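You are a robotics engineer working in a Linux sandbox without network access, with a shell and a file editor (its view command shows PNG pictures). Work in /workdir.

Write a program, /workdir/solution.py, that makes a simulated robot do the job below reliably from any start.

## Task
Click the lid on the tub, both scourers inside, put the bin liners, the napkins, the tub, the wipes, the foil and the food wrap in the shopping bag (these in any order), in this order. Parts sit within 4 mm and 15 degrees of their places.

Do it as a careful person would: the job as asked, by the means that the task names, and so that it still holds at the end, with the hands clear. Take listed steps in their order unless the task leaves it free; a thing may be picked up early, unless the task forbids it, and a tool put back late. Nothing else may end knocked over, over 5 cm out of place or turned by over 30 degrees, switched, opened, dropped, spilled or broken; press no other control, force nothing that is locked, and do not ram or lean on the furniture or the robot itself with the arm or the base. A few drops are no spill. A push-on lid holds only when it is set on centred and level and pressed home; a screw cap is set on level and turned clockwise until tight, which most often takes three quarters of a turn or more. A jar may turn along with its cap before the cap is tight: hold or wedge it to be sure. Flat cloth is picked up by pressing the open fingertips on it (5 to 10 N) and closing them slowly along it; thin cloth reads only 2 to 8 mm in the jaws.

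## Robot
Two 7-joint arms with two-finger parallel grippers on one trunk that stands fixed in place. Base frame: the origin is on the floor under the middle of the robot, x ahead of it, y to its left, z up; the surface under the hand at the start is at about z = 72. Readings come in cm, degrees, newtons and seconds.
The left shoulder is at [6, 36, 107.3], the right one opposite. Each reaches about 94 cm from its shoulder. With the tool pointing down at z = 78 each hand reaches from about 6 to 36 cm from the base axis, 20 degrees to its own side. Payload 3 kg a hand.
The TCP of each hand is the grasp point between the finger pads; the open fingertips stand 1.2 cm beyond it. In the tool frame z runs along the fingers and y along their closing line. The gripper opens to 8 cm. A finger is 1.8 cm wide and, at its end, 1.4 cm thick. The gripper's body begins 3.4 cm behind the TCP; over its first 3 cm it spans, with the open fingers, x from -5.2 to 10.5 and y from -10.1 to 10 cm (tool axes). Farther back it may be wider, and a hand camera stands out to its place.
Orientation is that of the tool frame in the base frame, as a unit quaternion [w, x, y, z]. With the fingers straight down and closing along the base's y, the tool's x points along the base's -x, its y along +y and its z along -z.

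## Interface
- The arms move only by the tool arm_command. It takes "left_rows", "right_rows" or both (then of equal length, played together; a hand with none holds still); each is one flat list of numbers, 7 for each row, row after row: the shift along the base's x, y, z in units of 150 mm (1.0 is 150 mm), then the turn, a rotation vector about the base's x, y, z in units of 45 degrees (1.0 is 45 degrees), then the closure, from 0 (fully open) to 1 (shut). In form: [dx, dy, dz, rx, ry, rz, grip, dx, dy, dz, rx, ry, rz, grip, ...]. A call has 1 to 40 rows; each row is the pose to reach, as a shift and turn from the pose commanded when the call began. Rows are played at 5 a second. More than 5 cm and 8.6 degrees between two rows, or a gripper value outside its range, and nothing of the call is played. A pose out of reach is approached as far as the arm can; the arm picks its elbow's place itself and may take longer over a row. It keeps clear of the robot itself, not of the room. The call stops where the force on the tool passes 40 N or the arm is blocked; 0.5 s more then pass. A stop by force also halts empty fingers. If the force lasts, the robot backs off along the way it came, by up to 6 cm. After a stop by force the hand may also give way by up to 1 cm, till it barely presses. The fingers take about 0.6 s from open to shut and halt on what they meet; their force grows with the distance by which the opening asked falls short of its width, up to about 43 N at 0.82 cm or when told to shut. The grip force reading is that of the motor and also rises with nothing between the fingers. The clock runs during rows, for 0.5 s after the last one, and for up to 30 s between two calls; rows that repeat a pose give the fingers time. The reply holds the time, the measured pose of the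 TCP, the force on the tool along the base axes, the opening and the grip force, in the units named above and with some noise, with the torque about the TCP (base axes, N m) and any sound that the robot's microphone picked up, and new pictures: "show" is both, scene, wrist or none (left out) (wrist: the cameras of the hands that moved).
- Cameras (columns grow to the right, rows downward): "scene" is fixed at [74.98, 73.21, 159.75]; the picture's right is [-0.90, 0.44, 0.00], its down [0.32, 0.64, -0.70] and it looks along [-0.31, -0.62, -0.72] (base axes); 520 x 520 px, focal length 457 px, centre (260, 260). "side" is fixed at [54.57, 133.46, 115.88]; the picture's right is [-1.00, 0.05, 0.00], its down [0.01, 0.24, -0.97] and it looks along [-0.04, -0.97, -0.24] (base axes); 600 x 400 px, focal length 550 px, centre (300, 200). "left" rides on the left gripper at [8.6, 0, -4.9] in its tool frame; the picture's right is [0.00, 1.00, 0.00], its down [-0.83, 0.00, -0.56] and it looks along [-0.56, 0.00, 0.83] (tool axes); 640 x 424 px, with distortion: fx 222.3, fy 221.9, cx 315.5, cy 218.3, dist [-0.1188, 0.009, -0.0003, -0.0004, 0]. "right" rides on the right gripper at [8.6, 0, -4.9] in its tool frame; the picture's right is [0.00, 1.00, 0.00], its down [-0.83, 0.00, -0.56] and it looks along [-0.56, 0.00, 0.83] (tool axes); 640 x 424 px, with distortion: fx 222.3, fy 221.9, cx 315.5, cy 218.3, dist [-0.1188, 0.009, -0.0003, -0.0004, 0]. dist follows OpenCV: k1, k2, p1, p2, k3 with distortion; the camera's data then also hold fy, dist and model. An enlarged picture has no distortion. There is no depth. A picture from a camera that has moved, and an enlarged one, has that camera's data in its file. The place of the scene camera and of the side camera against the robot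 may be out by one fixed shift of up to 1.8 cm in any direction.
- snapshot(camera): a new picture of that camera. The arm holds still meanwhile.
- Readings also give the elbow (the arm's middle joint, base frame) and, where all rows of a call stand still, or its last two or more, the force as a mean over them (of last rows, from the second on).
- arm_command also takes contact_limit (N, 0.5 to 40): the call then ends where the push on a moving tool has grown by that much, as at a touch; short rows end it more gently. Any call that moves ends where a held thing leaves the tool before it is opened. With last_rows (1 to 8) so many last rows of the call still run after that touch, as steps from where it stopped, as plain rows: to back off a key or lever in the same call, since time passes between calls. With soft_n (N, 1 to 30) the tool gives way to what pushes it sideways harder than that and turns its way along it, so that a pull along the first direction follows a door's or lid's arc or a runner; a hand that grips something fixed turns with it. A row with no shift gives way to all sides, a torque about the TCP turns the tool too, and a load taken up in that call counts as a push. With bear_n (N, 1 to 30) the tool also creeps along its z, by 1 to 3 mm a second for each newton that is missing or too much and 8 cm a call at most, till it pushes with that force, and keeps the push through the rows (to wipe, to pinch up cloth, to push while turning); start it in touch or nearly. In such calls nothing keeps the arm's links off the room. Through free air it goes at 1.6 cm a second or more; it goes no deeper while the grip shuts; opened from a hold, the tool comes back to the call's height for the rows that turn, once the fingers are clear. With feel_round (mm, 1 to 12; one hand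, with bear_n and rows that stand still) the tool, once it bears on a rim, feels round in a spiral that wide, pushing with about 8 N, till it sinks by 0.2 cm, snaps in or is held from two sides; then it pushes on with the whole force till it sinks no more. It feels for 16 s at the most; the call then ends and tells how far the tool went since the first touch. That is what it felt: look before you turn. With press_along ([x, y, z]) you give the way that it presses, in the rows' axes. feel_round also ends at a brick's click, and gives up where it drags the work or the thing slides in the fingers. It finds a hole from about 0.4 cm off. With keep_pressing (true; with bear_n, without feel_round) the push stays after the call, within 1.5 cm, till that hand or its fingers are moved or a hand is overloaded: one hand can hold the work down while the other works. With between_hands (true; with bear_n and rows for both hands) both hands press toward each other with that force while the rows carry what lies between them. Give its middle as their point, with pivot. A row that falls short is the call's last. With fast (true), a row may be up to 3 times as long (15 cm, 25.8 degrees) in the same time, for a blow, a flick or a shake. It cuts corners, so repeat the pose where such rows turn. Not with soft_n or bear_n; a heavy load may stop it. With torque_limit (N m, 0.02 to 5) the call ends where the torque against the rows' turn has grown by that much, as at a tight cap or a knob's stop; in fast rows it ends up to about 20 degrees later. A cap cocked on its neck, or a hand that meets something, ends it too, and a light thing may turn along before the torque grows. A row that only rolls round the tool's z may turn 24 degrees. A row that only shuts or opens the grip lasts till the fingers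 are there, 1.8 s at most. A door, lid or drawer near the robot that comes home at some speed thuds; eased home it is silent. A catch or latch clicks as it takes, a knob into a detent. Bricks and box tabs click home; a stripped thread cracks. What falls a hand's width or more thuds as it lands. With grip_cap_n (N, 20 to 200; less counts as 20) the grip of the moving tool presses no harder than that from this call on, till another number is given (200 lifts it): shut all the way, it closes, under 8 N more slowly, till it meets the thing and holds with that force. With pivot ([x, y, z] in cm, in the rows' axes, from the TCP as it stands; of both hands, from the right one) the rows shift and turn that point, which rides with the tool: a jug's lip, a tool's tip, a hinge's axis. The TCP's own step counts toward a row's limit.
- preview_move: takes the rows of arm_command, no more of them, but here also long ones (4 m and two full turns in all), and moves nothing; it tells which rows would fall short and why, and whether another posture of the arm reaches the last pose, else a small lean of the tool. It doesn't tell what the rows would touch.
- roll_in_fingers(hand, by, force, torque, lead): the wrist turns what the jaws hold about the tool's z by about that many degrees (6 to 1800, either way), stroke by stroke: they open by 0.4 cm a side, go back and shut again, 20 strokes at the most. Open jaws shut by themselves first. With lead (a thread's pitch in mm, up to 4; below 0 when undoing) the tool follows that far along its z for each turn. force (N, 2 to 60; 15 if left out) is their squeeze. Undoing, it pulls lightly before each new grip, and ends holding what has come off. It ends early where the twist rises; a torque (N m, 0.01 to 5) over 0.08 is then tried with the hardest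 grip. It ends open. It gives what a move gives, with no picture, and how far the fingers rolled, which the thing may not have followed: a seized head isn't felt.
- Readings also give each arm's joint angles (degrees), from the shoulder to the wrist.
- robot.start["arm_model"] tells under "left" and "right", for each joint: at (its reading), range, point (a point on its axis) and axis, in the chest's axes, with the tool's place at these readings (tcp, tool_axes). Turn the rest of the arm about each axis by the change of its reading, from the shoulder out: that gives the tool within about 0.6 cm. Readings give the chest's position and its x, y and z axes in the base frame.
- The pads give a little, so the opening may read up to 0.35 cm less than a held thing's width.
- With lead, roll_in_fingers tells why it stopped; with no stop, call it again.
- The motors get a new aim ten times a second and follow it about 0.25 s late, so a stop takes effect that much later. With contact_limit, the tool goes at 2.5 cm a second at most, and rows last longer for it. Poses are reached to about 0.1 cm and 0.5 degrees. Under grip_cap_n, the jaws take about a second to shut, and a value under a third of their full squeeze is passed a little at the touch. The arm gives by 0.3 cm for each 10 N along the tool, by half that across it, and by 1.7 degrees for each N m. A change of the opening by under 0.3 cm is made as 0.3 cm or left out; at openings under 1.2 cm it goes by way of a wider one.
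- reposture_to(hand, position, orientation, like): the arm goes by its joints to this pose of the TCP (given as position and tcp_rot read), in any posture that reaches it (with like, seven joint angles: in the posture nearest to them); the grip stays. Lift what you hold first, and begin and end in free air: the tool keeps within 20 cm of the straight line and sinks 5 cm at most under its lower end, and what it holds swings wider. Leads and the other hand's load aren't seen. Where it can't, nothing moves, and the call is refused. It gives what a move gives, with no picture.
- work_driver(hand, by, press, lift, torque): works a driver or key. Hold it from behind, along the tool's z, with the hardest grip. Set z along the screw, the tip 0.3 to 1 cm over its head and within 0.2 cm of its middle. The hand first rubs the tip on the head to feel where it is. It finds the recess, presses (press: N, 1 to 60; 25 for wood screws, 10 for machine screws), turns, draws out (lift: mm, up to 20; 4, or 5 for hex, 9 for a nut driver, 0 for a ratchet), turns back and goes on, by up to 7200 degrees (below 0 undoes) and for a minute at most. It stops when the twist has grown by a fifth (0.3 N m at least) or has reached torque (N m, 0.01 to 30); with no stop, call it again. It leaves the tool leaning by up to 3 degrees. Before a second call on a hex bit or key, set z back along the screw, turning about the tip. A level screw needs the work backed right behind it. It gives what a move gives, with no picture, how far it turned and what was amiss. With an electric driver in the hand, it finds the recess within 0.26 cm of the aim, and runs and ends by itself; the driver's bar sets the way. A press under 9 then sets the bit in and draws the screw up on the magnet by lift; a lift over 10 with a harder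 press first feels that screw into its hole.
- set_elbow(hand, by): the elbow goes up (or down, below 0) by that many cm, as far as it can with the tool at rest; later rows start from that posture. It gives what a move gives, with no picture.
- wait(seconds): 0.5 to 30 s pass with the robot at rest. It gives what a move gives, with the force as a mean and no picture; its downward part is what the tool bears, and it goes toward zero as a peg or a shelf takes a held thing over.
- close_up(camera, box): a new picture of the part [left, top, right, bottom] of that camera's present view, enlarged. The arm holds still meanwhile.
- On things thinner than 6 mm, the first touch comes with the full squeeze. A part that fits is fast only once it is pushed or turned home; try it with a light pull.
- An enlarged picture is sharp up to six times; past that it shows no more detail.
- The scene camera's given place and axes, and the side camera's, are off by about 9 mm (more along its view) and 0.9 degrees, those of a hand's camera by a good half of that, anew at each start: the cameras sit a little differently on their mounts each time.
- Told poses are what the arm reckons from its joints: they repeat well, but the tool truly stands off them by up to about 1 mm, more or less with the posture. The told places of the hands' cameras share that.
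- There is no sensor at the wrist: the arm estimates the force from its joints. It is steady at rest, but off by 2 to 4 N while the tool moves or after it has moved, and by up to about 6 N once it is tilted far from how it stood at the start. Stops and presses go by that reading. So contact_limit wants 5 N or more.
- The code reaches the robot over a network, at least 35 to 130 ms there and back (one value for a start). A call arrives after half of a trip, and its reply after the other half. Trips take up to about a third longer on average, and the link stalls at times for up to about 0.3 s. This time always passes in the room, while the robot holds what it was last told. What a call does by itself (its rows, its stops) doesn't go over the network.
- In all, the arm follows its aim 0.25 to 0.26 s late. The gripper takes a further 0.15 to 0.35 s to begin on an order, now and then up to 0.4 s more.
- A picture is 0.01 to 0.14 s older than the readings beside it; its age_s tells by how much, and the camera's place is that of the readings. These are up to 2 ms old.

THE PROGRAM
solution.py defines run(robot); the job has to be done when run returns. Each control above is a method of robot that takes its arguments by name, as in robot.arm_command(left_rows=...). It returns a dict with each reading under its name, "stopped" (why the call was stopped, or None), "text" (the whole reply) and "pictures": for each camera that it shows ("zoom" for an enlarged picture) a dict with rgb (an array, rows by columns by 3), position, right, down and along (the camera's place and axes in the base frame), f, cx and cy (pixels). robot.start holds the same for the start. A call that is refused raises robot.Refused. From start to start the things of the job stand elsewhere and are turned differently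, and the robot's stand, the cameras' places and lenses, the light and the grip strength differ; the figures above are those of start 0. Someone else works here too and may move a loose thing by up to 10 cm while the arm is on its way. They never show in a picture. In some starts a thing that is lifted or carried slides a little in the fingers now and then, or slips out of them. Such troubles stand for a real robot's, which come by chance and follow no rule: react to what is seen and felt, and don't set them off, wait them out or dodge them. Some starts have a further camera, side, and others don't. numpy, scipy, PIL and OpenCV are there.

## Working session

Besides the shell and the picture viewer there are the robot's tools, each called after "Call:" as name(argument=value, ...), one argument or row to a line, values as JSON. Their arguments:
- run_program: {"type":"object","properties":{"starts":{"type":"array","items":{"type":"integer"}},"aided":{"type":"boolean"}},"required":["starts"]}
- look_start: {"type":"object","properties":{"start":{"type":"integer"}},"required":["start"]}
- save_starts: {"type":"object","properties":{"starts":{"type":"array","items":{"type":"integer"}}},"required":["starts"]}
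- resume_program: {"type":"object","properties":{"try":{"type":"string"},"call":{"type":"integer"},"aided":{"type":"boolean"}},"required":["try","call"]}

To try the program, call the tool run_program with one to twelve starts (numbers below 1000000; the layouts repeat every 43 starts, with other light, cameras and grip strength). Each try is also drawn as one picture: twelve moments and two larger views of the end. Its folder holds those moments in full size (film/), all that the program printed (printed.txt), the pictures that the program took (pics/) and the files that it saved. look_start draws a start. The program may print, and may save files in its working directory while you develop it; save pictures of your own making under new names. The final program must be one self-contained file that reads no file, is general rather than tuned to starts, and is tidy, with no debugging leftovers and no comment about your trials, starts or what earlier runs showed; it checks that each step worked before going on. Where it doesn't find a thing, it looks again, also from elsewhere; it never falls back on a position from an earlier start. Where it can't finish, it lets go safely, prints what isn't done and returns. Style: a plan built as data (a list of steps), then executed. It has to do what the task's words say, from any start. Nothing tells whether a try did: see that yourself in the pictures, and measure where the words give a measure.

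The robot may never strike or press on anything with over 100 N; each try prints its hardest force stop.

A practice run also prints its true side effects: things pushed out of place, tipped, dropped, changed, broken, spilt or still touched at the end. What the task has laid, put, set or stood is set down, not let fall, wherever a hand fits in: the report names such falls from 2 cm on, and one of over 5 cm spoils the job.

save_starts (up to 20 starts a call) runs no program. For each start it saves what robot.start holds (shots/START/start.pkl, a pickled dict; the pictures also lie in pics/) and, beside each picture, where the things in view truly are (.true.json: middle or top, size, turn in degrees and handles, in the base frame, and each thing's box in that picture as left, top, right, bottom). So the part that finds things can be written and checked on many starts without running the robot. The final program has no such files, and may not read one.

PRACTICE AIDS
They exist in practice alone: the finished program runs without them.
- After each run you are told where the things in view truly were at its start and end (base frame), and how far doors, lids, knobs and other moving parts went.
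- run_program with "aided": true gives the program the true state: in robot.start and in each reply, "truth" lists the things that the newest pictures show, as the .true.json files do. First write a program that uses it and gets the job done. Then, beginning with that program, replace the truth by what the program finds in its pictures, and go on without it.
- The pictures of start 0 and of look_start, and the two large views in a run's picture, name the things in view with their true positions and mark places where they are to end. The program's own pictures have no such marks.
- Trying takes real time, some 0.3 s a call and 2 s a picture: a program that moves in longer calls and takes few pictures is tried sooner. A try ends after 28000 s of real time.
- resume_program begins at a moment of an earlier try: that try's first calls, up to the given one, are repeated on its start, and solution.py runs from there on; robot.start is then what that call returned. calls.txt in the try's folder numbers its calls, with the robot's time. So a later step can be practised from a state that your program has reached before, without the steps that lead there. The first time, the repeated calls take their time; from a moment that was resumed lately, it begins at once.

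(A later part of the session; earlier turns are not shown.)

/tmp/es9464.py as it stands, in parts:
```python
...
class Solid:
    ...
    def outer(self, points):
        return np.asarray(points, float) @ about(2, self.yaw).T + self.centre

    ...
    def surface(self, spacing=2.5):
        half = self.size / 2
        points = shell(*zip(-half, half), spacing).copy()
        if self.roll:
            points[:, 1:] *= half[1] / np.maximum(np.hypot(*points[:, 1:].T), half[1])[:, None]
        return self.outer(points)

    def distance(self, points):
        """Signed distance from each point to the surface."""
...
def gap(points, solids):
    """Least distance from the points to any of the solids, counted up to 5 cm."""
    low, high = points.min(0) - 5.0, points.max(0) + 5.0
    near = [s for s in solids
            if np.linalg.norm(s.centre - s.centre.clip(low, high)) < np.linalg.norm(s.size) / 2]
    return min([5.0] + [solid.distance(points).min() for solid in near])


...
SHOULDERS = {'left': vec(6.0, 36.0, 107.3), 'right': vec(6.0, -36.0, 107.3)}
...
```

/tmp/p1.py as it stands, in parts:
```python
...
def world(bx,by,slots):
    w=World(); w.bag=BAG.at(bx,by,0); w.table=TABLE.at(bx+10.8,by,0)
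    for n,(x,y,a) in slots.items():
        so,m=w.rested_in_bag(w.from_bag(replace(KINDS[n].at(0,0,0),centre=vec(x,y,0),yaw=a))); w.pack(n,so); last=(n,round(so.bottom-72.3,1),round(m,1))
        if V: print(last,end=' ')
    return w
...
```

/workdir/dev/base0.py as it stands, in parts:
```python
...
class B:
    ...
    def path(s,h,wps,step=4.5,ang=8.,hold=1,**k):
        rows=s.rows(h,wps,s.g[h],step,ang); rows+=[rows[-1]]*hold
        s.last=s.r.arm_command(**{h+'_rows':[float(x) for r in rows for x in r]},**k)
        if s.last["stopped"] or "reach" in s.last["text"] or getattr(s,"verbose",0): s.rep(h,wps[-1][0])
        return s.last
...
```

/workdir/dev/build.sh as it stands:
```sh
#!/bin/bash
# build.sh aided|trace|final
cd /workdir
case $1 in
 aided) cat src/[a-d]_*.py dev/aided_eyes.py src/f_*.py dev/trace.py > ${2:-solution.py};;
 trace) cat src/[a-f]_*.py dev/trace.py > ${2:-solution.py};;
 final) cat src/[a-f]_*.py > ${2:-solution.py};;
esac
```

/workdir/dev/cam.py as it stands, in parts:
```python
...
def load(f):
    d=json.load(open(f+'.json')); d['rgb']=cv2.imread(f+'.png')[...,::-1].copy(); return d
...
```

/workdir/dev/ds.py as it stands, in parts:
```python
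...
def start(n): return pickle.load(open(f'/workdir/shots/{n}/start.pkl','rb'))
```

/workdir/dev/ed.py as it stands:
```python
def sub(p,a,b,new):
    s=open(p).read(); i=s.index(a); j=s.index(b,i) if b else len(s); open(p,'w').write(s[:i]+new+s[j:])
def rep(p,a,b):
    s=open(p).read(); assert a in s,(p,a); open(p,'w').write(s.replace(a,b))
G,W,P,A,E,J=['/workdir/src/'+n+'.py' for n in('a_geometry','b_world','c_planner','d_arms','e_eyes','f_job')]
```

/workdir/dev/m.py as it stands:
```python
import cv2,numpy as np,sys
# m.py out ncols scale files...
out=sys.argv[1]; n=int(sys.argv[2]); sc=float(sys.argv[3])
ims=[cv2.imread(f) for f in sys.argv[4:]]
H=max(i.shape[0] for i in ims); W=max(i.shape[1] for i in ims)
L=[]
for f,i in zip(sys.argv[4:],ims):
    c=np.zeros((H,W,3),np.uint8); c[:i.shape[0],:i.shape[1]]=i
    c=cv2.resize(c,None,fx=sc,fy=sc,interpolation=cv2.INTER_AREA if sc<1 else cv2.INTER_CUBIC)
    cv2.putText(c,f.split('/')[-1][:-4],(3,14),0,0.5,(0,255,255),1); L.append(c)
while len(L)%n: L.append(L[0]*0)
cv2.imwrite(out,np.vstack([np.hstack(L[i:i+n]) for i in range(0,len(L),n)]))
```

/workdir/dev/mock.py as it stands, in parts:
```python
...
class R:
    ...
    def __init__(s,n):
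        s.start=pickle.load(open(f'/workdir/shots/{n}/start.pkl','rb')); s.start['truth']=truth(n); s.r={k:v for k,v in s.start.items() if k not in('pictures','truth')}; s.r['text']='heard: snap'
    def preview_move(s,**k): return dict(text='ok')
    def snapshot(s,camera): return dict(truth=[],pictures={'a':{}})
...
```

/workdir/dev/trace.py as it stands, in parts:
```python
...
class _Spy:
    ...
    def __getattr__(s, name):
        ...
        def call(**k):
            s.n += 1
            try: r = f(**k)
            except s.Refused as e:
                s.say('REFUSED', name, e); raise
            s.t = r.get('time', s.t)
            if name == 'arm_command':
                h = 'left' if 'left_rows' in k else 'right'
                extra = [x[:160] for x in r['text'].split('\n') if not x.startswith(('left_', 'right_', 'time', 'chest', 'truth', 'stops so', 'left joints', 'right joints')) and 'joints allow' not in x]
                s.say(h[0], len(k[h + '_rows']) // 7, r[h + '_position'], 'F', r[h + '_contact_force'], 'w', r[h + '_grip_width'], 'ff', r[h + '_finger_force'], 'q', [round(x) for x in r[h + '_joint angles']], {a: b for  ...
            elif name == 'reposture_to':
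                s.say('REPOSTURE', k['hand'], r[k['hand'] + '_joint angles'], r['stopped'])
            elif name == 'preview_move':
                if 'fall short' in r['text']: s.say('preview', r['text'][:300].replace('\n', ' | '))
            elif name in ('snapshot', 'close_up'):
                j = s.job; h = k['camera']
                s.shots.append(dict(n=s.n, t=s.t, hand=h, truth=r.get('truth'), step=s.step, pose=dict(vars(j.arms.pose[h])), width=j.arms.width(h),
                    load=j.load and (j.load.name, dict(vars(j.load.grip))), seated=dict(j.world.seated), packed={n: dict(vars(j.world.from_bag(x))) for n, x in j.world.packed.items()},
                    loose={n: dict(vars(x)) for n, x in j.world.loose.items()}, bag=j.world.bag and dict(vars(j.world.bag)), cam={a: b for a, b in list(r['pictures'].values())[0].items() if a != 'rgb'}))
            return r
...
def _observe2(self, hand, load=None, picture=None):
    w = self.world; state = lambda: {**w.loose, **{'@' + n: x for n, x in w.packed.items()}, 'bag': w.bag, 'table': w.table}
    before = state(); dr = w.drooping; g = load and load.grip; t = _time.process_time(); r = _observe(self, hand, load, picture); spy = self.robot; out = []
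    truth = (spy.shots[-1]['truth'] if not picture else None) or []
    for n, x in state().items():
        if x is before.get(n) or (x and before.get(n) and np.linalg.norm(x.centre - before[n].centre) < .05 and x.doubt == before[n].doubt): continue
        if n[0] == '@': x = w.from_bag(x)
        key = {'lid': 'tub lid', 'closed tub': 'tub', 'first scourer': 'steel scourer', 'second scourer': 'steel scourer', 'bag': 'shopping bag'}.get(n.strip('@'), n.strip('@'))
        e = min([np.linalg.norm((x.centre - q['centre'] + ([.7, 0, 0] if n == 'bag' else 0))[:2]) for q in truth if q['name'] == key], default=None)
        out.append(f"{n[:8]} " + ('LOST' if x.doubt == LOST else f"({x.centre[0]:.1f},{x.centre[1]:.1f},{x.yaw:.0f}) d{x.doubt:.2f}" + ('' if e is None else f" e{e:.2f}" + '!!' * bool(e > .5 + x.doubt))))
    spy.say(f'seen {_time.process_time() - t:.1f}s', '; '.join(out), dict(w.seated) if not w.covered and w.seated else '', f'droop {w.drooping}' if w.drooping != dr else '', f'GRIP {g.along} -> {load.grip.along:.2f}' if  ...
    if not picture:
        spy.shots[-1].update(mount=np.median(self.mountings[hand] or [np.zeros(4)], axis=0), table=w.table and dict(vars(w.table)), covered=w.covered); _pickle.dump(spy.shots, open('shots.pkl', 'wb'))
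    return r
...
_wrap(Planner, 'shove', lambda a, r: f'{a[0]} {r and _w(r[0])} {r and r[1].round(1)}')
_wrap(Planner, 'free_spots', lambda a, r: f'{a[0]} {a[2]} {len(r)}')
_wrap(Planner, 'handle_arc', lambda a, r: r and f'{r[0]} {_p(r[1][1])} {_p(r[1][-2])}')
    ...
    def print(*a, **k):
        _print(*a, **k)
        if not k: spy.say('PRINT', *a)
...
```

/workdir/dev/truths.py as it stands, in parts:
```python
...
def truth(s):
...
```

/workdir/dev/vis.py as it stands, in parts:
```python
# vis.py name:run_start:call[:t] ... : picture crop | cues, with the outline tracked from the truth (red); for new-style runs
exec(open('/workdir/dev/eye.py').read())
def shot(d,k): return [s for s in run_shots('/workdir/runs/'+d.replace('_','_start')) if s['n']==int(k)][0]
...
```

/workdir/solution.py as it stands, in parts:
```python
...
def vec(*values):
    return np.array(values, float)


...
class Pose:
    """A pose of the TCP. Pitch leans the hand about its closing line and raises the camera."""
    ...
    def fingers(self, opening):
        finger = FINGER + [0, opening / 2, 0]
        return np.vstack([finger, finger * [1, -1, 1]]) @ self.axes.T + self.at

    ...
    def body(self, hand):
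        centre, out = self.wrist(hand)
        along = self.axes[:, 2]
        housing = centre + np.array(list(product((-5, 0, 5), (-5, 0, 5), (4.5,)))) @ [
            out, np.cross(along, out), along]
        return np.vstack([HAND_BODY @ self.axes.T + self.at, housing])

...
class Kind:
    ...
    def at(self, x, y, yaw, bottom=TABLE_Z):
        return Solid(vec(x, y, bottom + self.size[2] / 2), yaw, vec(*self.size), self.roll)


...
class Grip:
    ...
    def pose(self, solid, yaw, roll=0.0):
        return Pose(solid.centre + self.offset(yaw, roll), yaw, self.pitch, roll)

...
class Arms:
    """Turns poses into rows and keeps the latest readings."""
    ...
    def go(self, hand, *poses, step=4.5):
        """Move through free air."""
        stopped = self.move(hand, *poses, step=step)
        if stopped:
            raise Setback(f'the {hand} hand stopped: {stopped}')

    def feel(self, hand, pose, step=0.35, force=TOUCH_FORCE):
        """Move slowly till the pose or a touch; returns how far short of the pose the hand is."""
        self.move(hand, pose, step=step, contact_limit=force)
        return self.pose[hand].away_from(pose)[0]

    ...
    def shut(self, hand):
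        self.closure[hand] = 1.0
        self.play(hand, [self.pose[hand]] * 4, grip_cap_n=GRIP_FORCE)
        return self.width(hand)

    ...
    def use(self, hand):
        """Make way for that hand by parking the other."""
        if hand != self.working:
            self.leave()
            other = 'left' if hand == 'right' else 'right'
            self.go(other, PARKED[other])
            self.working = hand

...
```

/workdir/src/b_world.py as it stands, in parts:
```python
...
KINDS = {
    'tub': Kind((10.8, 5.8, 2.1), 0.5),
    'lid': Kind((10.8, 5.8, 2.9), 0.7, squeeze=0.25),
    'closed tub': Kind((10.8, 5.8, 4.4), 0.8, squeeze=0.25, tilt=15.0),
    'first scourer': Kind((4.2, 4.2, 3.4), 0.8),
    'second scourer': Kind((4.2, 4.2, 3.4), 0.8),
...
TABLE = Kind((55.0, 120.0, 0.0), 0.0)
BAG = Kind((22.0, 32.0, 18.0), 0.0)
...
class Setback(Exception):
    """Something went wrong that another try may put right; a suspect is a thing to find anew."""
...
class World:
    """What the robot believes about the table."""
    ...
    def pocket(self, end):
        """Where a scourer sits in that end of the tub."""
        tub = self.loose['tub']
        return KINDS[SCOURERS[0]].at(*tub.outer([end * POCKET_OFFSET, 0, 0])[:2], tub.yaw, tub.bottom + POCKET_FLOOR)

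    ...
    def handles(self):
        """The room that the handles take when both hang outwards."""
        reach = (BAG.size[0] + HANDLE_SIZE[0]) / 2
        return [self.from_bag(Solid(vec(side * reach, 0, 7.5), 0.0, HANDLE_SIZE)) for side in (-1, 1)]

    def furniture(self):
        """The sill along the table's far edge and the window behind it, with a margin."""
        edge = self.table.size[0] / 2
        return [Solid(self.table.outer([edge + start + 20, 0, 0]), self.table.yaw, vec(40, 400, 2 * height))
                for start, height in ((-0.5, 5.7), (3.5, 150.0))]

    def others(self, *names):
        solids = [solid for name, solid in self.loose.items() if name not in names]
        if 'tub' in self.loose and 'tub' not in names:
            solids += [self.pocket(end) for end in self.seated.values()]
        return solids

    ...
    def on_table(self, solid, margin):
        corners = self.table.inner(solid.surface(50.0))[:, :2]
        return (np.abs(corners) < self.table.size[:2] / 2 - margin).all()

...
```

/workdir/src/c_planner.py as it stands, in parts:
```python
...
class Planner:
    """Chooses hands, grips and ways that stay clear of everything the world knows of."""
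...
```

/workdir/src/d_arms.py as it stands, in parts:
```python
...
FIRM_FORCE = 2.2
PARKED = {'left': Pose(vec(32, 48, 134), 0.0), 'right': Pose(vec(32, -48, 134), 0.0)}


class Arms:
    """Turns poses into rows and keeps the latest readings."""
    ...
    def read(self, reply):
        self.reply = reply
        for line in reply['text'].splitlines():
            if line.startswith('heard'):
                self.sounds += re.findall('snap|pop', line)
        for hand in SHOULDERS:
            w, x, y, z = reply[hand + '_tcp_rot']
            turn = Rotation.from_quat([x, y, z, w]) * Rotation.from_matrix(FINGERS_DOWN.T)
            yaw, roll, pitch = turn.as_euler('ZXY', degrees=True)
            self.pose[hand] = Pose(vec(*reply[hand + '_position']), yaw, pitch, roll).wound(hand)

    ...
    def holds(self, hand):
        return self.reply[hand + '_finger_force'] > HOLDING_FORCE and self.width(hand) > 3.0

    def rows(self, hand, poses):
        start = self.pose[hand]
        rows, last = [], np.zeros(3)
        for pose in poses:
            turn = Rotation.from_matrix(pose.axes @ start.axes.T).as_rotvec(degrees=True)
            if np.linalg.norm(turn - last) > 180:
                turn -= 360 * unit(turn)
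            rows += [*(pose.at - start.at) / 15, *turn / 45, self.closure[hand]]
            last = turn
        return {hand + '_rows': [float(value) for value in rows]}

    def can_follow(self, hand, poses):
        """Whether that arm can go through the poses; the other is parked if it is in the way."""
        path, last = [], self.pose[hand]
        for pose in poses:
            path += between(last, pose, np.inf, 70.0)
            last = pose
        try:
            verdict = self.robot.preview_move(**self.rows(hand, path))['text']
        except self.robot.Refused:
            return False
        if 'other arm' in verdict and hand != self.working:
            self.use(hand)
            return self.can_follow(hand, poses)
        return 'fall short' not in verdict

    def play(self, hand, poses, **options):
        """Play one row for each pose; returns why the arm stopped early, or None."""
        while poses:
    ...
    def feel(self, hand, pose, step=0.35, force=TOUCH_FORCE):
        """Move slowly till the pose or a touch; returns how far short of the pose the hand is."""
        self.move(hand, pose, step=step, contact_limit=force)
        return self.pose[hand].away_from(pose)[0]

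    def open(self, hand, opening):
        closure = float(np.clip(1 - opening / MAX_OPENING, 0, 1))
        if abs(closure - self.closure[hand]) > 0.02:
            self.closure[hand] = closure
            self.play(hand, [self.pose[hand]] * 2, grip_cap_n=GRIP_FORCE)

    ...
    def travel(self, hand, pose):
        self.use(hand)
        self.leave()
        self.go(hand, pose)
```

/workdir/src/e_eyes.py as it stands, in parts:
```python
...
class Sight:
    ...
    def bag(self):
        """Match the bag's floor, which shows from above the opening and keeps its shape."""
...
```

```bash
cd /workdir && cat dev/aided_eyes.py dev/truths.py; python3 - <<'E'
import pickle,glob,numpy as np,sys
sys.path.insert(0,'dev')
from truths import truth
S=pickle.load(open('runs/048_start24/shots.pkl','rb'))
print(S[-1]['table'])
for n in range(30):
    t=truth(n); b=[q for q in t if q['name']=='shopping bag'][0]['centre']
    print(n,np.round(b[:2],1),' '.join(f"{q['name'][:4]}({q['centre'][0]-b[0]:.0f},{q['centre'][1]-b[1]:.0f})" for q in t if q['name']!='shopping bag'))
E
```

```text
# ---- development only: eyes that use the truth
TRUE_NAMES = {'tub lid': 'lid'}
def true_solid(t, name):
    yaw = t.get('yaw', 0) + (90 if name in ('wipes', 'food wrap', 'bin liners') else 0)
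    k = KINDS[name]
    return Solid(vec(*t['centre']), yaw, vec(*k.size), k.roll)


class Eyes:
    def __init__(s, robot, world, arms):
        s.robot, s.world, s.arms = robot, world, arms

    def take(s, truth, load=None):
        w = s.world
        for t in truth:
            n = TRUE_NAMES.get(t['name'], t['name'])
            if n == 'shopping bag':
                c = np.array(t['corners'])
                if w.bag is None:
                    w.bag = BAG.at(t['centre'][0] - .7, t['centre'][1], 0.)
                    w.table = Solid(vec(w.bag.centre[0] + 10.8, w.bag.centre[1], 72), 0., vec(55, 120, 0))
                elif abs(t['centre'][1] - w.bag.centre[1]) > .3 or True:
                    pass
                continue
            if n == 'steel scourer':
                free = [k for k in SCOURERS if k not in w.seated and not (load and load.name == k)]
                if not free or t['centre'][2] > 73.9: continue
                d = [np.linalg.norm(w.loose[k].centre - t['centre']) if k in w.loose else 4. for k in free]
                n = free[int(np.argmin(d))]
            if n not in KINDS or (load and load.name == n) or n in w.packed: continue
            if 'closed tub' in w.loose or 'closed tub' in w.packed or (load and load.name == 'closed tub'):
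                if n == 'lid': continue
                if n == 'tub':
                    if 'closed tub' in w.loose:
                        w.loose['closed tub'] = KINDS['closed tub'].at(*t['centre'][:2], nearest_turn(t['yaw'], w.loose['closed tub'].yaw, 180))
                    continue
            if 'corners' in t:
                c = np.array(t['corners']); e = max([c[1] - c[0] + c[2] - c[3], c[2] - c[1] + c[3] - c[0]], key=np.linalg.norm)
                t = dict(t, yaw=bearing(e) - (90 if n in ('wipes', 'food wrap', 'bin liners') else 0))
            if n == 'bin liners' and n in w.loose and abs(nearest_turn(t['yaw'] + 90 - w.loose[n].yaw, 0, 180)) > 70: t = dict(t, yaw=t['yaw'] + 90)
            if 'yaw' not in t and n in w.loose: t = dict(t, yaw=w.loose[n].yaw - (90 if n in ('wipes', 'food wrap', 'bin liners') else 0))
            so = true_solid(t, n)
            if n in w.loose: so = replace(so, yaw=nearest_turn(so.yaw, w.loose[n].yaw, 180))
            w.loose[n] = KINDS[n].at(*so.centre[:2], so.yaw)

    def first_look(s):
        s.take(s.robot.start['truth'])

    def observe(s, hand, load=None):
        r = s.robot.snapshot(camera=hand)
        s.take(r['truth'], load)
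        return s.arms.pose[hand].at
import json,glob,pickle,os
import numpy as np
def truth(s):
    T={}
    for c in ['scene','left','right','side']:
        try: d=json.load(open(f'/workdir/shots/{s}/pics/000_{c}.true.json'))
        except: continue
        for t in d['things']:
            k=t['name']+(str(t['centre']) if 'scour' in t['name'] else '')
            T[k]=t
    return list(T.values())
if __name__=='__main__':
  for s in range(30):
    T=truth(s)
    st=pickle.load(open(f'shots/{s}/start.pkl','rb'))
    b=[t for t in T if t['name']=='shopping bag'][0]
    o=np.array(b['centre'][:2])-[2.4,-4]
    print(s,'side' in st['pictures'],o.round(1),b['centre'][2],b['top_z'],' '.join(f"{t['name'][:5].strip() if t['name']!='tub lid' else 'lid'}({t['centre'][0]-o[0]:.0f},{t['centre'][1]-o[1]:.0f},{t['yaw']:.0f})" for t in sorted(T,key=lambda t:t['name']) if 'yaw' in t), len(T), set((t['name'],tuple(t['size'])) for t in T if 'size' in t)-set((t['name'],tuple(t['size'])) for t in truth(0) if 'size' in t))
{'centre': array([62.45311789, -3.97872098, 72.        ]), 'yaw': np.float64(0.022758306781975435), 'size': array([ 55., 120.,   0.]), 'roll': False, 'doubt': np.float64(1.3075804780463625), 'proof': np.float64(0.7577189633250238)}
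0 [52.4 -4. ] tub(28,30) stee(9,26) stee(-9,35) tub (7,36) bin (-6,49) napk(26,-19) wipe(18,-40) foil(-12,-32) food(0,-33)
1 [ 42.4 -14. ] tub(-7,27) stee(-12,41) stee(24,13) tub (-0,49) bin (13,37) napk(18,-21) wipe(12,-43) foil(-11,-30) food(-3,-34)
2 [62.4  6. ] tub(8,30) stee(-6,46) stee(-9,31) tub (11,42) bin (27,14) napk(23,-29) wipe(22,-40) foil(-11,-32) food(1,-28)
3 [47.4 -9. ] tub(7,30) stee(8,46) stee(31,33) tub (-8,43) bin (24,16) napk(17,-12) wipe(22,-39) foil(-10,-31) food(-1,-27)
4 [62.4  6. ] tub(-7,45) stee(-13,35) stee(0,26) tub (13,32) bin (27,25) napk(8,-28) wipe(19,-28) foil(-11,-40) food(-5,-36)
5 [ 47.4 -19. ] tub(7,27) stee(-8,40) stee(-5,22) tub (24,20) bin (14,40) napk(32,-22) wipe(18,-50) foil(-11,-28) food(0,-28)
6 [52.4 -4. ] tub(9,40) stee(-3,46) stee(-12,25) tub (0,25) bin (27,20) napk(20,-26) wipe(17,-43) foil(-11,-28) food(-2,-30)
7 [47.4 -9. ] tub(-8,26) stee(-8,50) stee(4,28) tub (17,33) bin (23,19) napk(25,-17) wipe(10,-41) foil(-11,-30) food(-1,-32)
8 [47.4  1. ] tub(-4,28) stee(14,22) stee(-14,42) tub (3,40) bin (16,40) napk(26,-15) wipe(8,-38) foil(-11,-41) food(-4,-30)
9 [62.4  6. ] tub(-3,29) stee(-12,29) stee(11,29) tub (17,18) bin (0,49) napk(27,-20) wipe(5,-36) foil(-1,-25) food(6,-47)
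10 [42.4 36. ] tub(-4,30) stee(8,37) stee(-1,21) tub (21,12) bin (19,42) napk(23,-29) wipe(11,-29) foil(-11,-32) food(2,-35)
11 [ 42.4 -14. ] tub(-7,30) stee(-4,48) stee(-8,39) tub (18,40) bin (10,22) napk(16,-14) wipe(28,-35) foil(-11,-43) food(-2,-29)
12 [62.4 -4. ] tub(7,27) stee(-12,38) stee(-10,24) tub (2,42) bin (18,22) napk(23,-20) wipe(22,-47) foil(-10,-37) food(-2,-37)
13 [52.4 -4. ] tub(3,24) stee(-11,20) stee(4,44) tub (-7,38) bin (23,24) napk(15,-29) wipe(13,-45) foil(-10,-36) food(0,-36)
14 [52.4 -4. ] tub(17,13) stee(-3,36) stee(-12,20) tub (16,29) bin (-4,26) napk(20,-18) wipe(16,-36) foil(-9,-36) food(-2,-34)
15 [62.4 -4. ] tub(6,40) stee(12,28) stee(-11,26) tub (-7,40) bin (-0,24) napk(23,-18) wipe(29,-34) foil(-12,-32) food(-3,-28)
16 [ 47.5 -29. ] tub(6,38) stee(25,26) stee(8,23) tub (-6,41) bin (-1,21) napk(12,-23) wipe(10,-38) foil(-11,-41) food(-1,-31)
17 [ 42.4 -44. ] tub(-0,21) stee(-11,23) stee(-5,34) tub (13,43) bin (18,32) napk(18,-15) wipe(14,-44) foil(-10,-39) food(-4,-29)
18 [47.4  1. ] tub(13,37) stee(-2,39) stee(-1,23) tub (21,15) bin (1,49) napk(20,-14) wipe(16,-41) foil(-8,-33) food(2,-28)
19 [57.4  1. ] tub(11,26) stee(-4,28) stee(-12,25) tub (0,39) bin (28,32) napk(23,-19) wipe(6,-40) foil(-4,-35) food(21,-43)
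20 [42.4 -4. ] tub(10,25) stee(7,40) stee(-8,39) tub (-11,26) bin (25,19) napk(21,-18) wipe(6,-45) foil(-9,-36) food(-2,-32)
21 [47.4  1. ] tub(16,14) stee(-9,35) stee(-0,21) tub (4,41) bin (21,29) napk(25,-16) wipe(7,-44) foil(-9,-31) food(-2,-29)
22 [42.4 -4. ] tub(-6,26) stee(15,34) stee(-10,39) tub (5,31) bin (21,17) napk(11,-20) wipe(25,-37) foil(-10,-37) food(-0,-35)
23 [47.4 -9. ] tub(14,23) stee(-14,39) stee(-2,35) tub (15,41) bin (21,10) napk(15,-23) wipe(14,-44) foil(-12,-28) food(-4,-32)
24 [52.4 -4. ] tub(4,27) stee(14,31) stee(-16,21) tub (8,49) bin (23,20) napk(19,-25) wipe(31,-33) foil(-9,-29) food(-1,-32)
25 [47.4  1. ] tub(6,30) stee(8,43) stee(-5,34) tub (27,13) bin (18,40) napk(25,-22) wipe(12,-49) foil(-10,-35) food(4,-29)
26 [ 62.4 -14. ] tub(3,26) stee(-11,22) stee(15,24) tub (1,42) bin (20,41) napk(21,-20) wipe(16,-40) foil(-9,-33) food(-2,-35)
27 [ 47.5 -29. ] tub(1,21) stee(16,31) stee(-13,35) tub (-3,38) bin (32,18) napk(32,-11) wipe(12,-37) foil(-10,-34) food(-2,-34)
28 [47.4  1. ] tub(17,23) stee(15,43) stee(-2,21) tub (-1,32) bin (4,46) napk(19,-16) wipe(16,-38) foil(-11,-28) food(-2,-35)
29 [52.4  6. ] tub(23,30) stee(9,42) stee(-1,22) tub (19,12) bin (-8,41) napk(10,-32) wipe(12,-48) foil(-11,-28) food(-1,-33)
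```

```bash
cd /workdir && dev/build.sh final && cat >> solution.py <<'E'

def run(robot):
    arms = Arms(robot); h='right'
    arms.use(h)
    arms.go(h, Pose(vec(65,-56,100),0))
    arms.shut(h)
    def tip(): 
        p=arms.pose[h]; f=p.fingers(0); b=p.body(h); return 'tcp',p.at.round(2),'finger xmax',f[:,0].max().round(2),'zmin',f[:,2].min().round(2),'body xmax',b[:,0].max().round(2), arms.reply['stopped'], arms.reply[h+'_contact_force']
    for z in (74.0,76.0,77.5,79.0,81.0,84.0):
        arms.go(h, Pose(vec(76.5,-56,z+6),0,-12),Pose(vec(76.5,-56,z),0,-12))
        arms.feel(h, Pose(vec(87,-56,z),0,-12), step=0.3, force=7)
        print(z,*tip())
        robot.snapshot(camera='scene')
        arms.go(h, Pose(vec(76.5,-56,z),0,-12))
    for z in (80,85,95,105):
      for y in (-56,-45):
        arms.go(h, Pose(vec(74,y,z+3),0,-45),Pose(vec(76.5,y,z+3),0,-45))
        arms.feel(h, Pose(vec(90,y,z+3),0,-45), step=0.4, force=7)
        print(z,y,*tip())
        arms.go(h, Pose(vec(74,y,z+3),0,-45))
E
```

```text
(no output)
```

Call:
run_program(
  starts=[20],
  aided=true,
)

```text
start 20: the program ran to its end; ended at 145 s after 51 calls; force stops 2, the hardest at 40 N; side effects: none; picture: runs/050_start20/film.png
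truly, at the start (base frame, cm): tub middle [52.2, 20.9, 73.0], turned 18.0 degrees; steel scourer middle [49.0, 35.8, 73.7], turned -24.0 degrees; steel scourer middle [34.5, 35.2, 73.7], turned 113.0 degrees; tub lid middle [31.0, 22.1, 73.4], turned -104.0 degrees; bin liners middle [67.5, 15.4, 74.6], turned 36.0 degrees; shopping bag middle [42.4, -4.0, 79.2]; napkins middle [63.2, -22.0, 74.1], turned -98.0 degrees; wipes middle [48.6, -49.4, 73.6], turned -176.0 degrees; foil middle [33.5, -40.2, 74.1], turned -95.0 degrees; food wrap middle [40.7, -36.5, 74.1], turned 179.0 degrees
truly, at the end (base frame, cm): tub middle [52.2, 20.9, 73.0], turned 18.0 degrees; steel scourer middle [49.0, 35.8, 73.7], turned -24.0 degrees; steel scourer middle [34.5, 35.2, 73.7], turned 113.0 degrees; tub lid middle [31.0, 22.1, 73.4], turned -104.0 degrees; bin liners middle [67.5, 15.4, 74.6], turned 36.0 degrees; shopping bag middle [42.4, -4.0, 79.2]; napkins middle [63.2, -22.0, 74.1], turned -98.0 degrees; wipes middle [48.6, -49.4, 73.6], turned -176.0 degrees; foil middle [33.5, -40.2, 74.1], turned -95.0 degrees; food wrap middle [40.7, -36.5, 74.1], turned 179.0 degrees
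n row 30 (right hand): the force on the tool changed by as much as was asked; the commanded pose now lies on the row's line, as far along as the tool got [-1.2, -0.8, 1.7]
84.0 tcp [ 85.02 -55.95  83.87] finger xmax 86.15 zmin 82.5 body xmax 89.08 stopped in row 31 (right hand): the force on the tool changed by as much as was asked; the commanded pose now lies on the row's line, as far along as the tool got [-1.1, 0.3, 0.7]
80 -56 tcp [ 87.69 -55.91  83.05] finger xmax 89.18 zmin 81.56 body xmax 87.85 stopped in row 31 (right hand): the force on the tool changed by as much as was asked; the commanded pose now lies on the row's line, as far along as the tool got [-4.9, 3.7, 3.3]
80 -45 tcp [ 87.67 -45.11  82.89] finger xmax 89.16 zmin 81.4 body xmax 87.82 stopped in row 30 (right hand): the force on the tool passed its limit at 40 N (the readings are from after the stop); the commanded pose is now the measured one [0.2, 2.4, 2.5]
85 -56 tcp [ 87.7  -56.    88.06] finger xmax 89.19 zmin 86.57 body xmax 87.87 stopped in row 31 (right hand): the force on the tool changed by as much as was asked; the commanded pose now lies on the row's line, as far along as the tool got [-1.3, 2.1, 0.4]
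85 -45 tcp [ 87.7  -45.04  88.03] finger xmax 89.19 zmin 86.54 body xmax 87.82 stopped in row 31 (right hand): the force on the tool passed its limit at 40 N (the readings are from after the stop); the commanded pose is now the measured one [0.8, 3.0, -0.5]
95 -56 tcp [ 87.67 -56.12  98.08] finger xmax 89.16 zmin 96.59 body xmax 87.82 stopped in row 31 (right hand): the force on the tool changed by as much as was asked; the commanded pose now lies on the row's line, as far along as the tool got [-1.2, 2.6, 0.3]
95 -45 tcp [ 87.7  -44.99  97.98] finger xmax 89.19 zmin 96.49 body xmax 87.84 stopped in row 31 (right hand): the force on the tool changed by as much as was asked; the commanded pose now lies on the row's line, as far along as the tool got [0.4, 3.6, -1.4]
105 -56 tcp [ 87.69 -56.1  107.98] finger xmax 89.18 zmin 106.49 body xmax 87.83 stopped in row 31 (right hand): the force on the tool changed by as much as was asked; the commanded pose now lies on the row's line, as far along as the tool got [-0.2, 2.9, 0.7]
105 -45 tcp [ 87.7  -44.96 108.01] finger xmax 89.19 zmin 106.52 body xmax 87.87 stopped in row 31 (right hand): the force on the tool changed by as much as was asked; the commanded pose now lies on the row's line, as far along as the tool got [-0.9, 3.4, 0.7]
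```

```bash
cd /workdir && cut -c1-100 runs/050_start20/printed.txt | head -8; ls runs/050_start20/pics | head -20; python3 dev/m.py /tmp/a.png 3 0.8 $(ls runs/050_start20/pics/*scene.png | head -6)
```

```text
74.0 tcp [ 79.86 -56.05  74.03] finger xmax 80.99 zmin 72.67 body xmax 83.92 stopped in row 13 (righ
76.0 tcp [ 79.87 -56.01  76.1 ] finger xmax 81.0 zmin 74.73 body xmax 83.94 stopped in row 14 (right
77.5 tcp [ 84.85 -55.96  77.49] finger xmax 85.98 zmin 76.13 body xmax 88.93 stopped in row 31 (righ
79.0 tcp [ 84.87 -55.97  79.03] finger xmax 86.0 zmin 77.67 body xmax 88.94 stopped in row 31 (right
81.0 tcp [ 84.85 -55.97  81.1 ] finger xmax 85.98 zmin 79.74 body xmax 88.9 stopped in row 30 (right
84.0 tcp [ 85.02 -55.95  83.87] finger xmax 86.15 zmin 82.5 body xmax 89.08 stopped in row 31 (right
80 -56 tcp [ 87.69 -55.91  83.05] finger xmax 89.18 zmin 81.56 body xmax 87.85 stopped in row 31 (ri
80 -45 tcp [ 87.67 -45.11  82.89] finger xmax 89.16 zmin 81.4 body xmax 87.82 stopped in row 30 (rig
000_left.json
000_left.png
000_right.json
000_right.png
000_scene.json
000_scene.png
000_side.json
000_side.png
008_scene.json
008_scene.png
013_scene.json
013_scene.png
018_scene.json
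018_scene.png
023_scene.json
023_scene.png
028_scene.json
028_scene.png
033_scene.json
033_scene.png
```

View /tmp/a.png

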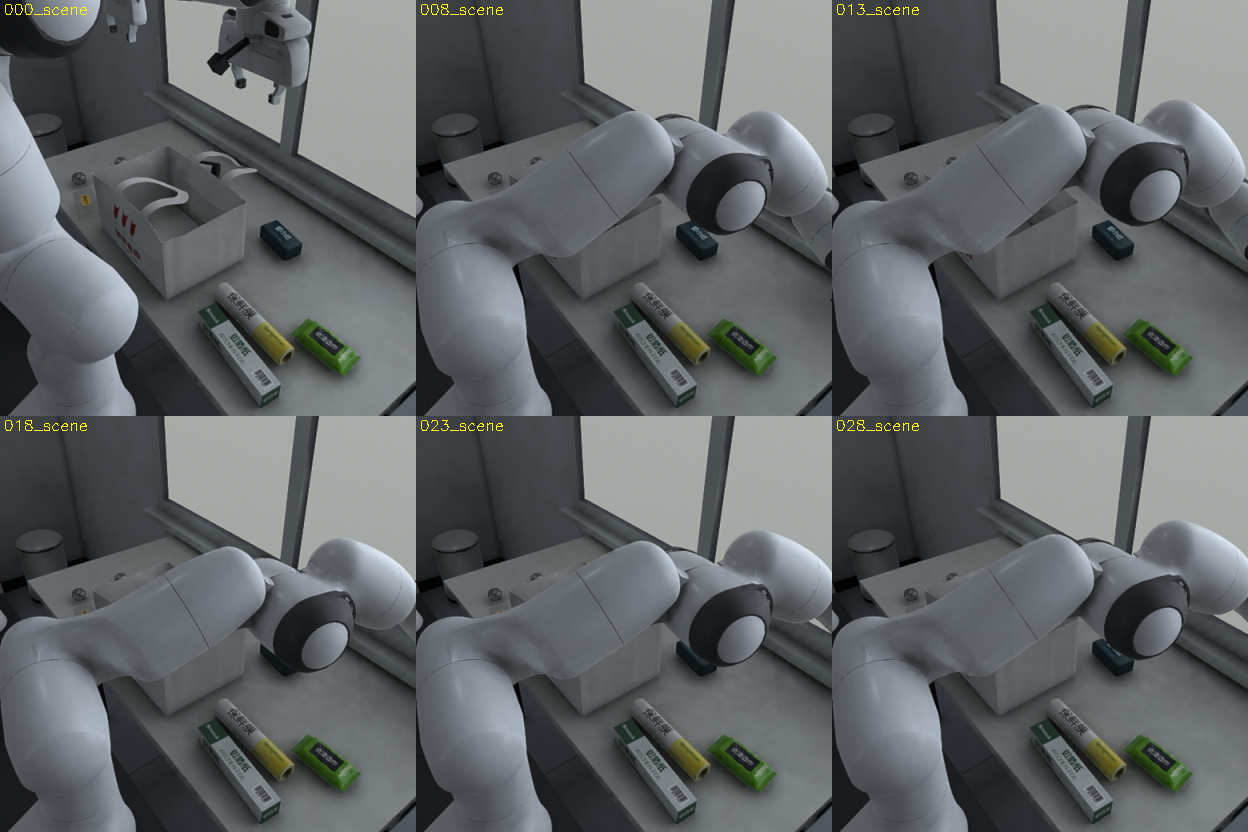

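```bash
cd /workdir && dev/build.sh final && cat >> solution.py <<'E'

def run(robot):
    arms = Arms(robot); h='right'
    arms.use(h)
    arms.go(h, Pose(vec(65,-56,100),0))
    arms.shut(h)
    def tip(): 
        p=arms.pose[h]; f=p.fingers(0); b=p.body(h); return 'tcp',p.at.round(2),'finger xmax',f[:,0].max().round(2),'zmin',f[:,2].min().round(2),'body xmax',b[:,0].max().round(2), bool(arms.reply['stopped']), arms.reply[h+'_contact_force']
    for x in (87.0,):
        arms.go(h, Pose(vec(76,-62,102),0,-45),Pose(vec(x,-62,102),0,-45))
        arms.feel(h, Pose(vec(x,-10,102),0,-45), step=0.4, force=9)
        print(x,*tip())
        y=arms.pose[h].at[1]
        arms.go(h, Pose(vec(76,y-1,102),0,-45))
    for x in (83,86,87):
        arms.go(h, Pose(vec(x-3,-56,86),0,-45),Pose(vec(x,-56,84),0,-45))
        arms.feel(h, Pose(vec(x,-56,75),0,-45), step=0.25, force=7)
        print(x,*tip())
        arms.go(h, Pose(vec(x-1,-56,86),0,-45))
E
```

```text
(no output)
```

Call:
run_program(
  starts=[20],
  aided=true,
)

```text
start 20: the program ran to its end; ended at 64 s after 18 calls; force stops 0; side effects: none; picture: runs/051_start20/film.png
truly, at the start (base frame, cm): tub middle [52.2, 20.9, 73.0], turned 18.0 degrees; steel scourer middle [49.0, 35.8, 73.7], turned -24.0 degrees; steel scourer middle [34.5, 35.2, 73.7], turned 113.0 degrees; tub lid middle [31.0, 22.1, 73.4], turned -104.0 degrees; bin liners middle [67.5, 15.4, 74.6], turned 36.0 degrees; shopping bag middle [42.4, -4.0, 79.2]; napkins middle [63.2, -22.0, 74.1], turned -98.0 degrees; wipes middle [48.6, -49.4, 73.6], turned -176.0 degrees; foil middle [33.5, -40.2, 74.1], turned -95.0 degrees; food wrap middle [40.7, -36.5, 74.1], turned 179.0 degrees
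truly, at the end (base frame, cm): tub middle [52.2, 20.9, 73.0], turned 18.0 degrees; steel scourer middle [49.0, 35.8, 73.7], turned -24.0 degrees; steel scourer middle [34.5, 35.2, 73.7], turned 113.0 degrees; tub lid middle [31.0, 22.1, 73.4], turned -104.0 degrees; bin liners middle [67.5, 15.4, 74.6], turned 36.0 degrees; shopping bag middle [42.4, -4.0, 79.2]; napkins middle [63.2, -22.0, 74.1], turned -98.0 degrees; wipes middle [48.6, -49.4, 73.6], turned -176.0 degrees; foil middle [33.5, -40.2, 74.1], turned -95.0 degrees; food wrap middle [40.7, -36.5, 74.1], turned 179.0 degrees; clay teapot middle [62.7, -86.0, 74.9], turned -82.0 degrees; tasting cup middle [52.2, -81.0, 73.8], turned -90.0 degrees
87.0 tcp [ 87.05 -10.06 102.01] finger xmax 88.54 zmin 100.52 body xmax 87.2 False [1.6, 1.5, -0.1]
83 tcp [ 82.98 -55.93  77.48] finger xmax 84.47 zmin 75.99 body xmax 83.14 True [-0.7, 0.6, 0.1]
86 tcp [ 86.08 -55.96  82.49] finger xmax 87.57 zmin 81.0 body xmax 86.26 True [-0.1, 1.5, 0.8]
87 tcp [ 86.94 -55.98  82.5 ] finger xmax 88.43 zmin 81.01 body xmax 87.08 True [0.3, 0.8, 1.1]
```

```bash
cd /workdir && cat > /tmp/e.py <<'E'
exec(open('dev/ed.py').read())
rep(W,"for start, height in ((-0.5, 5.7), (3.5, 150.0))]","for start, height in ((0.4, 4.6), (5.4, 150.0))]")
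rep(A,"""PARKED = {'left': Pose(vec(32, 48, 134), 0.0), 'right': Pose(vec(32, -48, 134), 0.0)}
""","""PARKED = {'left': Pose(vec(32, 48, 134), 0.0), 'right': Pose(vec(32, -48, 134), 0.0)}
READY = {'left': Pose(vec(50, 25, 118), 0.0), 'right': Pose(vec(50, -25, 118), 0.0)}
EASY_JOINTS = [0, 0, 0, 110, 0, 75, 0]
""")
rep(A,'''        """Whether that arm can go through the poses; the other is parked if it is in the way."""
''','''        """Whether that arm can go through the poses, if need be with the other parked or itself unwound."""
''')
rep(A,"""            self.use(hand)
            return self.can_follow(hand, poses)
        return""","""            self.use(hand)
            return self.can_follow(hand, poses)
        if 'another posture' in verdict and self.is_wound(hand) and not self.holds(hand):
            self.unwind(hand)
            return self.can_follow(hand, poses)
        return""")
rep(A,"""    def rows(self, hand, poses):""","""    def is_wound(self, hand):
        return abs(self.reply[hand + '_joint angles'][2]) > 60

    def rows(self, hand, poses):""")
s=open(A).read()
s+='''
    def unwind(self, hand):
        """Take the twist out of the upper arm, high in free air."""
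        self.travel(hand, READY[hand])
        self.read(self.robot.reposture_to(hand=hand, position=self.reply[hand + '_position'],
                                          orientation=self.reply[hand + '_tcp_rot'], like=EASY_JOINTS))
        if self.is_wound(hand):
            raise Setback(f'the {hand} arm does not unwind')
'''
open(A,'w').write(s)
E
python3 /tmp/e.py
cat > dev/mc.py <<'E'
# kinematic Monte Carlo of the planner on random layouts: mc.py first last
import sys,os,pickle,importlib.util,numpy as np,time,io,contextlib
sys.path.insert(0,'/workdir/dev')
from scipy.spatial.transform import Rotation as Rot
out=f'/tmp/mc_sol_{os.getpid()}.py'; os.system(f'/workdir/dev/build.sh trace {out}')
sp=importlib.util.spec_from_file_location('ms',out); M=importlib.util.module_from_spec(sp); sys.modules['ms']=M; sp.loader.exec_module(M); os.remove(out)
from dataclasses import replace
START=pickle.load(open('/workdir/shots/0/start.pkl','rb'))
BAGS=[(52.4,-4),(42.4,-14),(62.4,6),(47.4,-9),(62.4,6),(47.4,-19),(52.4,-4),(47.4,-9),(47.4,1),(62.4,6),(42.4,36),(42.4,-14),(62.4,-4),(52.4,-4),(52.4,-4),(62.4,-4),(47.5,-29),(42.4,-44),(47.4,1),(57.4,1),(42.4,-4),(47.4,1),(42.4,-4),(47.4,-9),(52.4,-4),(47.4,1),(62.4,-14),(47.5,-29),(47.4,1),(52.4,6)]
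def layout(seed):
    g=np.random.default_rng(seed); w=M.World(); b=np.array(BAGS[g.integers(30)])
    w.bag=replace(M.BAG.at(b[0]-.6,b[1],0.),doubt=.3); w.table=M.TABLE.at(b[0]+10.05,b[1],0.)
    L=((-16,33),(10,50),None)
    reg={'foil':((-12,-4),(-43,-25),0),'food wrap':((-5,6),(-45,-27),90),'wipes':((5,32),(-50,-28),None),'napkins':((8,33),(-32,-10),None),'tub':L,'lid':L,'bin liners':L,'first scourer':L,'second scourer':L}
    for n,(xs,ys,yw) in reg.items():
        for i in range(9999):
            yaw=g.uniform(-180,180) if yw is None or i>500 else 90+g.normal(0,7)+180*g.integers(2)
            s=replace(M.KINDS[n].at(b[0]+g.uniform(*xs),b[1]+g.uniform(*ys),yaw),doubt=.2)
            if w.on_table(s,1.0) and M.gap(s.surface(1.),w.others()+[w.bag])>1.8 and min(np.linalg.norm((s.centre-x)[:2]) for x in M.SHOULDERS.values())<86: break
        else: return layout(seed+100000)
        w.loose[n]=s
    return w
class Eyes:
    def __init__(s,robot,world,arms): s.w,s.arms,s.robot=world,arms,robot; vars(world).update(vars(robot._r.world)); s.folded=False; s.n=0
    def observe(s,hand,load=None,picture=None):
        w=s.w
        for n,x in list(w.loose.items()):
            if n in M.SCOURERS and 'tub' in w.loose:
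                e=[e for e in (1,-1) if np.linalg.norm((w.pocket(e).centre-x.centre)[:2])<.5]
                if e: w.seated[n]=e[0]; del w.loose[n]; continue
            w.loose[n]=replace(x,doubt=.2)
        for n,x in list(w.packed.items()): w.packed[n]=replace(x,doubt=.2)
        w.bag=replace(w.bag,doubt=.3)
        if w.drooping is None: w.drooping=[] if s.robot._r.folded else [1]
        return s.arms.pose[hand].at
M.Eyes=Eyes
ha=M.Planner.handle_arc
def ha2(s,wall):
    r=ha(s,wall); s.arms.robot._r.folded=bool(r); return r
M.Planner.handle_arc=ha2
class R:
    class Refused(Exception): pass
    def __init__(s,world):
        s.start=START; s.world=world; s.folded=False; s.r={k:v for k,v in s.start.items() if k not in('pictures','truth')}; s.r['text']=''
    def preview_move(s,**k): return dict(text='ok')
    def arm_command(s,**k):
        h='left' if 'left_rows' in k else 'right'; rows=np.reshape(k[h+'_rows'],(-1,7)); assert len(rows)<=40
        pp=np.vstack([[0]*3,rows[:,:3]*15]); assert np.linalg.norm(np.diff(pp,axis=0),axis=1).max()<5
        rr=Rot.from_rotvec(np.vstack([[0]*3,rows[:,3:6]*45]),degrees=True); assert np.degrees((rr[1:]*rr[:-1].inv()).magnitude()).max()<8.6
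        r=dict(s.r); r[h+'_position']=list((np.array(r[h+'_position'])+pp[-1]).round(2)); w,x,y,z=r[h+'_tcp_rot']
        x,y,z,w=(rr[-1]*Rot.from_quat([x,y,z,w])).as_quat(); r[h+'_tcp_rot']=[w,x,y,z]; r['time']=round(r['time']+.2*len(rows)+.6,1)
        j=s.spy.job; r['text']='heard: snap' if k.get('contact_limit',0)>20 else ''; r['stopped']=None
        t=j.load.solid if j.load else min(j.world.loose.values(),key=lambda t:t.distance(r[h+'_position']),default=None)
        want=8*(1-rows[-1,6]); on=t is not None and (j.load or t.distance(r[h+'_position'])<.1) and want<t.size[1]
        r[h+'_grip_width']=t.size[1]-.1 if on else want; r[h+'_finger_force']=5*bool(on)
        r[h+'_position']=[float(v) for v in r[h+'_position']]; s.r=r; return r
def run(w,tag):
    os.makedirs(f'/tmp/mc/{tag}',exist_ok=True); os.chdir(f'/tmp/mc/{tag}')
    r=R(w); I=M._Spy.__init__; desc=f'bag {w.bag.centre[:2].round()} '+' '.join(f'{n[:4]}({x.centre[0]-w.bag.centre[0]:.0f},{x.centre[1]-w.bag.centre[1]:.0f},{x.yaw%180:.0f})' for n,x in w.loose.items())
    def init(s,rb,I=I): I(s,rb); rb.spy=s
    M._Spy.__init__=init; t=time.time(); b=io.StringIO()
    with contextlib.redirect_stdout(b): M.run(r)
    M._Spy.__init__=I; L=b.getvalue().splitlines(); log=open('log.txt').read()
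    print(tag,f'cpu {time.time()-t:.0f}',L[-1],'shoves',log.count(' shove '),'spots',log.count('free_spots'),*(sorted(set(L[:-1])) + [desc] if len(L)>2 else ['ok']),sep=' | ',flush=True)
if __name__=='__main__':
    for n in (range(int(sys.argv[1]),int(sys.argv[2])) if len(sys.argv)==3 else map(int,sys.argv[2:])): run(layout(n),n)
E
export OMP_NUM_THREADS=1; timeout 500 python3 dev/mc.py 0 4
```

```text
0 | cpu 13 | end 327.6 | shoves | 0 | spots | 0 | ok
1 | cpu 13 | end 319.2 | shoves | 0 | spots | 0 | ok
2 | cpu 11 | end 322.6 | shoves | 0 | spots | 0 | ok
3 | cpu 15 | end 314.4 | shoves | 0 | spots | 0 | ok
```

```bash
cd /workdir && sed -i "s/if len(L)>2 else/if L[:-1]!=['Done.'] else/" dev/mc.py && export OMP_NUM_THREADS=1; (timeout 570 python3 dev/mc.py 4 40 > /tmp/mc1.txt 2>&1 &  timeout 570 python3 dev/mc.py 40 76 > /tmp/mc2.txt 2>&1; wait); cat /tmp/mc[12].txt | grep -c ok$; cat /tmp/mc[12].txt | grep -v 'ok$'; cat /tmp/mc[12].txt | grep 'ok$' | grep -v 'shoves | 0'
```

```text
53
20 | cpu 30 | end 301.4 | shoves | 5 | spots | 6 | Not done: bag the napkins | Setback: no hand can get at the napkins | bag [ 62. -14.] foil(-10,-34,98) food(1,-33,83) wipe(14,-48,97) napk(29,-14,19) tub(15,32,168) lid(-1,47,168) bin (-8,25,30) firs(23,17,73) seco(1,33,88)
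42 | cpu 23 | end 293.6 | shoves | 5 | spots | 5 | Not done: bag the napkins | Setback: no hand can get at the napkins | bag [62.  6.] foil(-5,-30,83) food(4,-31,76) wipe(18,-42,46) napk(25,-14,154) tub(-4,32,160) lid(25,35,23) bin (2,49,93) firs(23,18,142) seco(21,49,66)
54 | cpu 14 | end 61.2 | shoves | 5 | spots | 5 | Not done: set the lid on the tub; click the lid home; fold the handles out of the way; bag the food wrap; bag the bin liners; bag the foil; bag the wipes; bag the napkins; bag the closed tub | Setback: no hand can get at the lid | bag [62.  6.] foil(-11,-33,89) food(3,-43,86) wipe(16,-32,97) napk(29,-30,65) tub(-1,35,9) lid(-4,23,175) bin (18,24,120) firs(27,49,98) seco(20,14,94)
58 | cpu 8 | end 16.0 | shoves | 5 | spots | 5 | Not done: seat the first scourer; seat the second scourer; set the lid on the tub; click the lid home; fold the handles out of the way; bag the food wrap; bag the bin liners; bag the foil; bag the wipes; bag the napkins; bag the closed tub | Setback: no hand can get at the tub | bag [62. -4.] foil(-9,-39,91) food(-1,-43,85) wipe(21,-29,94) napk(19,-12,98) tub(21,12,126) lid(8,45,9) bin (25,40,170) firs(-9,50,26) seco(-12,43,80)
25 | cpu 17 | end 351.4 | shoves | 1 | spots | 1 | ok
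61 | cpu 12 | end 341.2 | shoves | 1 | spots | 1 | ok
```

```bash
cd /workdir && cat > /tmp/c1.py <<'E'
import sys; sys.argv=['x']; sys.path.insert(0,'/workdir/dev')
from mc import *
import cv2
ims=[]
for n in (20,42,54,58):
    w=layout(n); im=np.full((620,560,3),255,np.uint8)
    P=lambda p:(int(280-4*(p[1]-w.bag.centre[1])),int(600-5.0*0-4*(p[0])))
    for nm,s in [('',w.table),('bag',w.bag),*[('',h) for h in w.handles()],*w.loose.items()]:
        c=s.outer(np.array([[1,1,0],[1,-1,0],[-1,-1,0],[-1,1,0]])*s.size/2)
        cv2.polylines(im,[np.array([P(p) for p in c])],True,(0,0,0)); cv2.putText(im,nm[:4],P(s.centre),0,.4,(0,0,255))
    for sh in M.SHOULDERS.values(): cv2.circle(im,P(sh),5,(255,0,0),-1); cv2.circle(im,P(sh),4*78,(255,0,0),1)
    ims.append(im[150:])
cv2.imwrite('/tmp/a.png',np.vstack([np.hstack(ims[:2]),np.hstack(ims[2:])]))
E
python3 /tmp/c1.py
```

```text
(no output)
```

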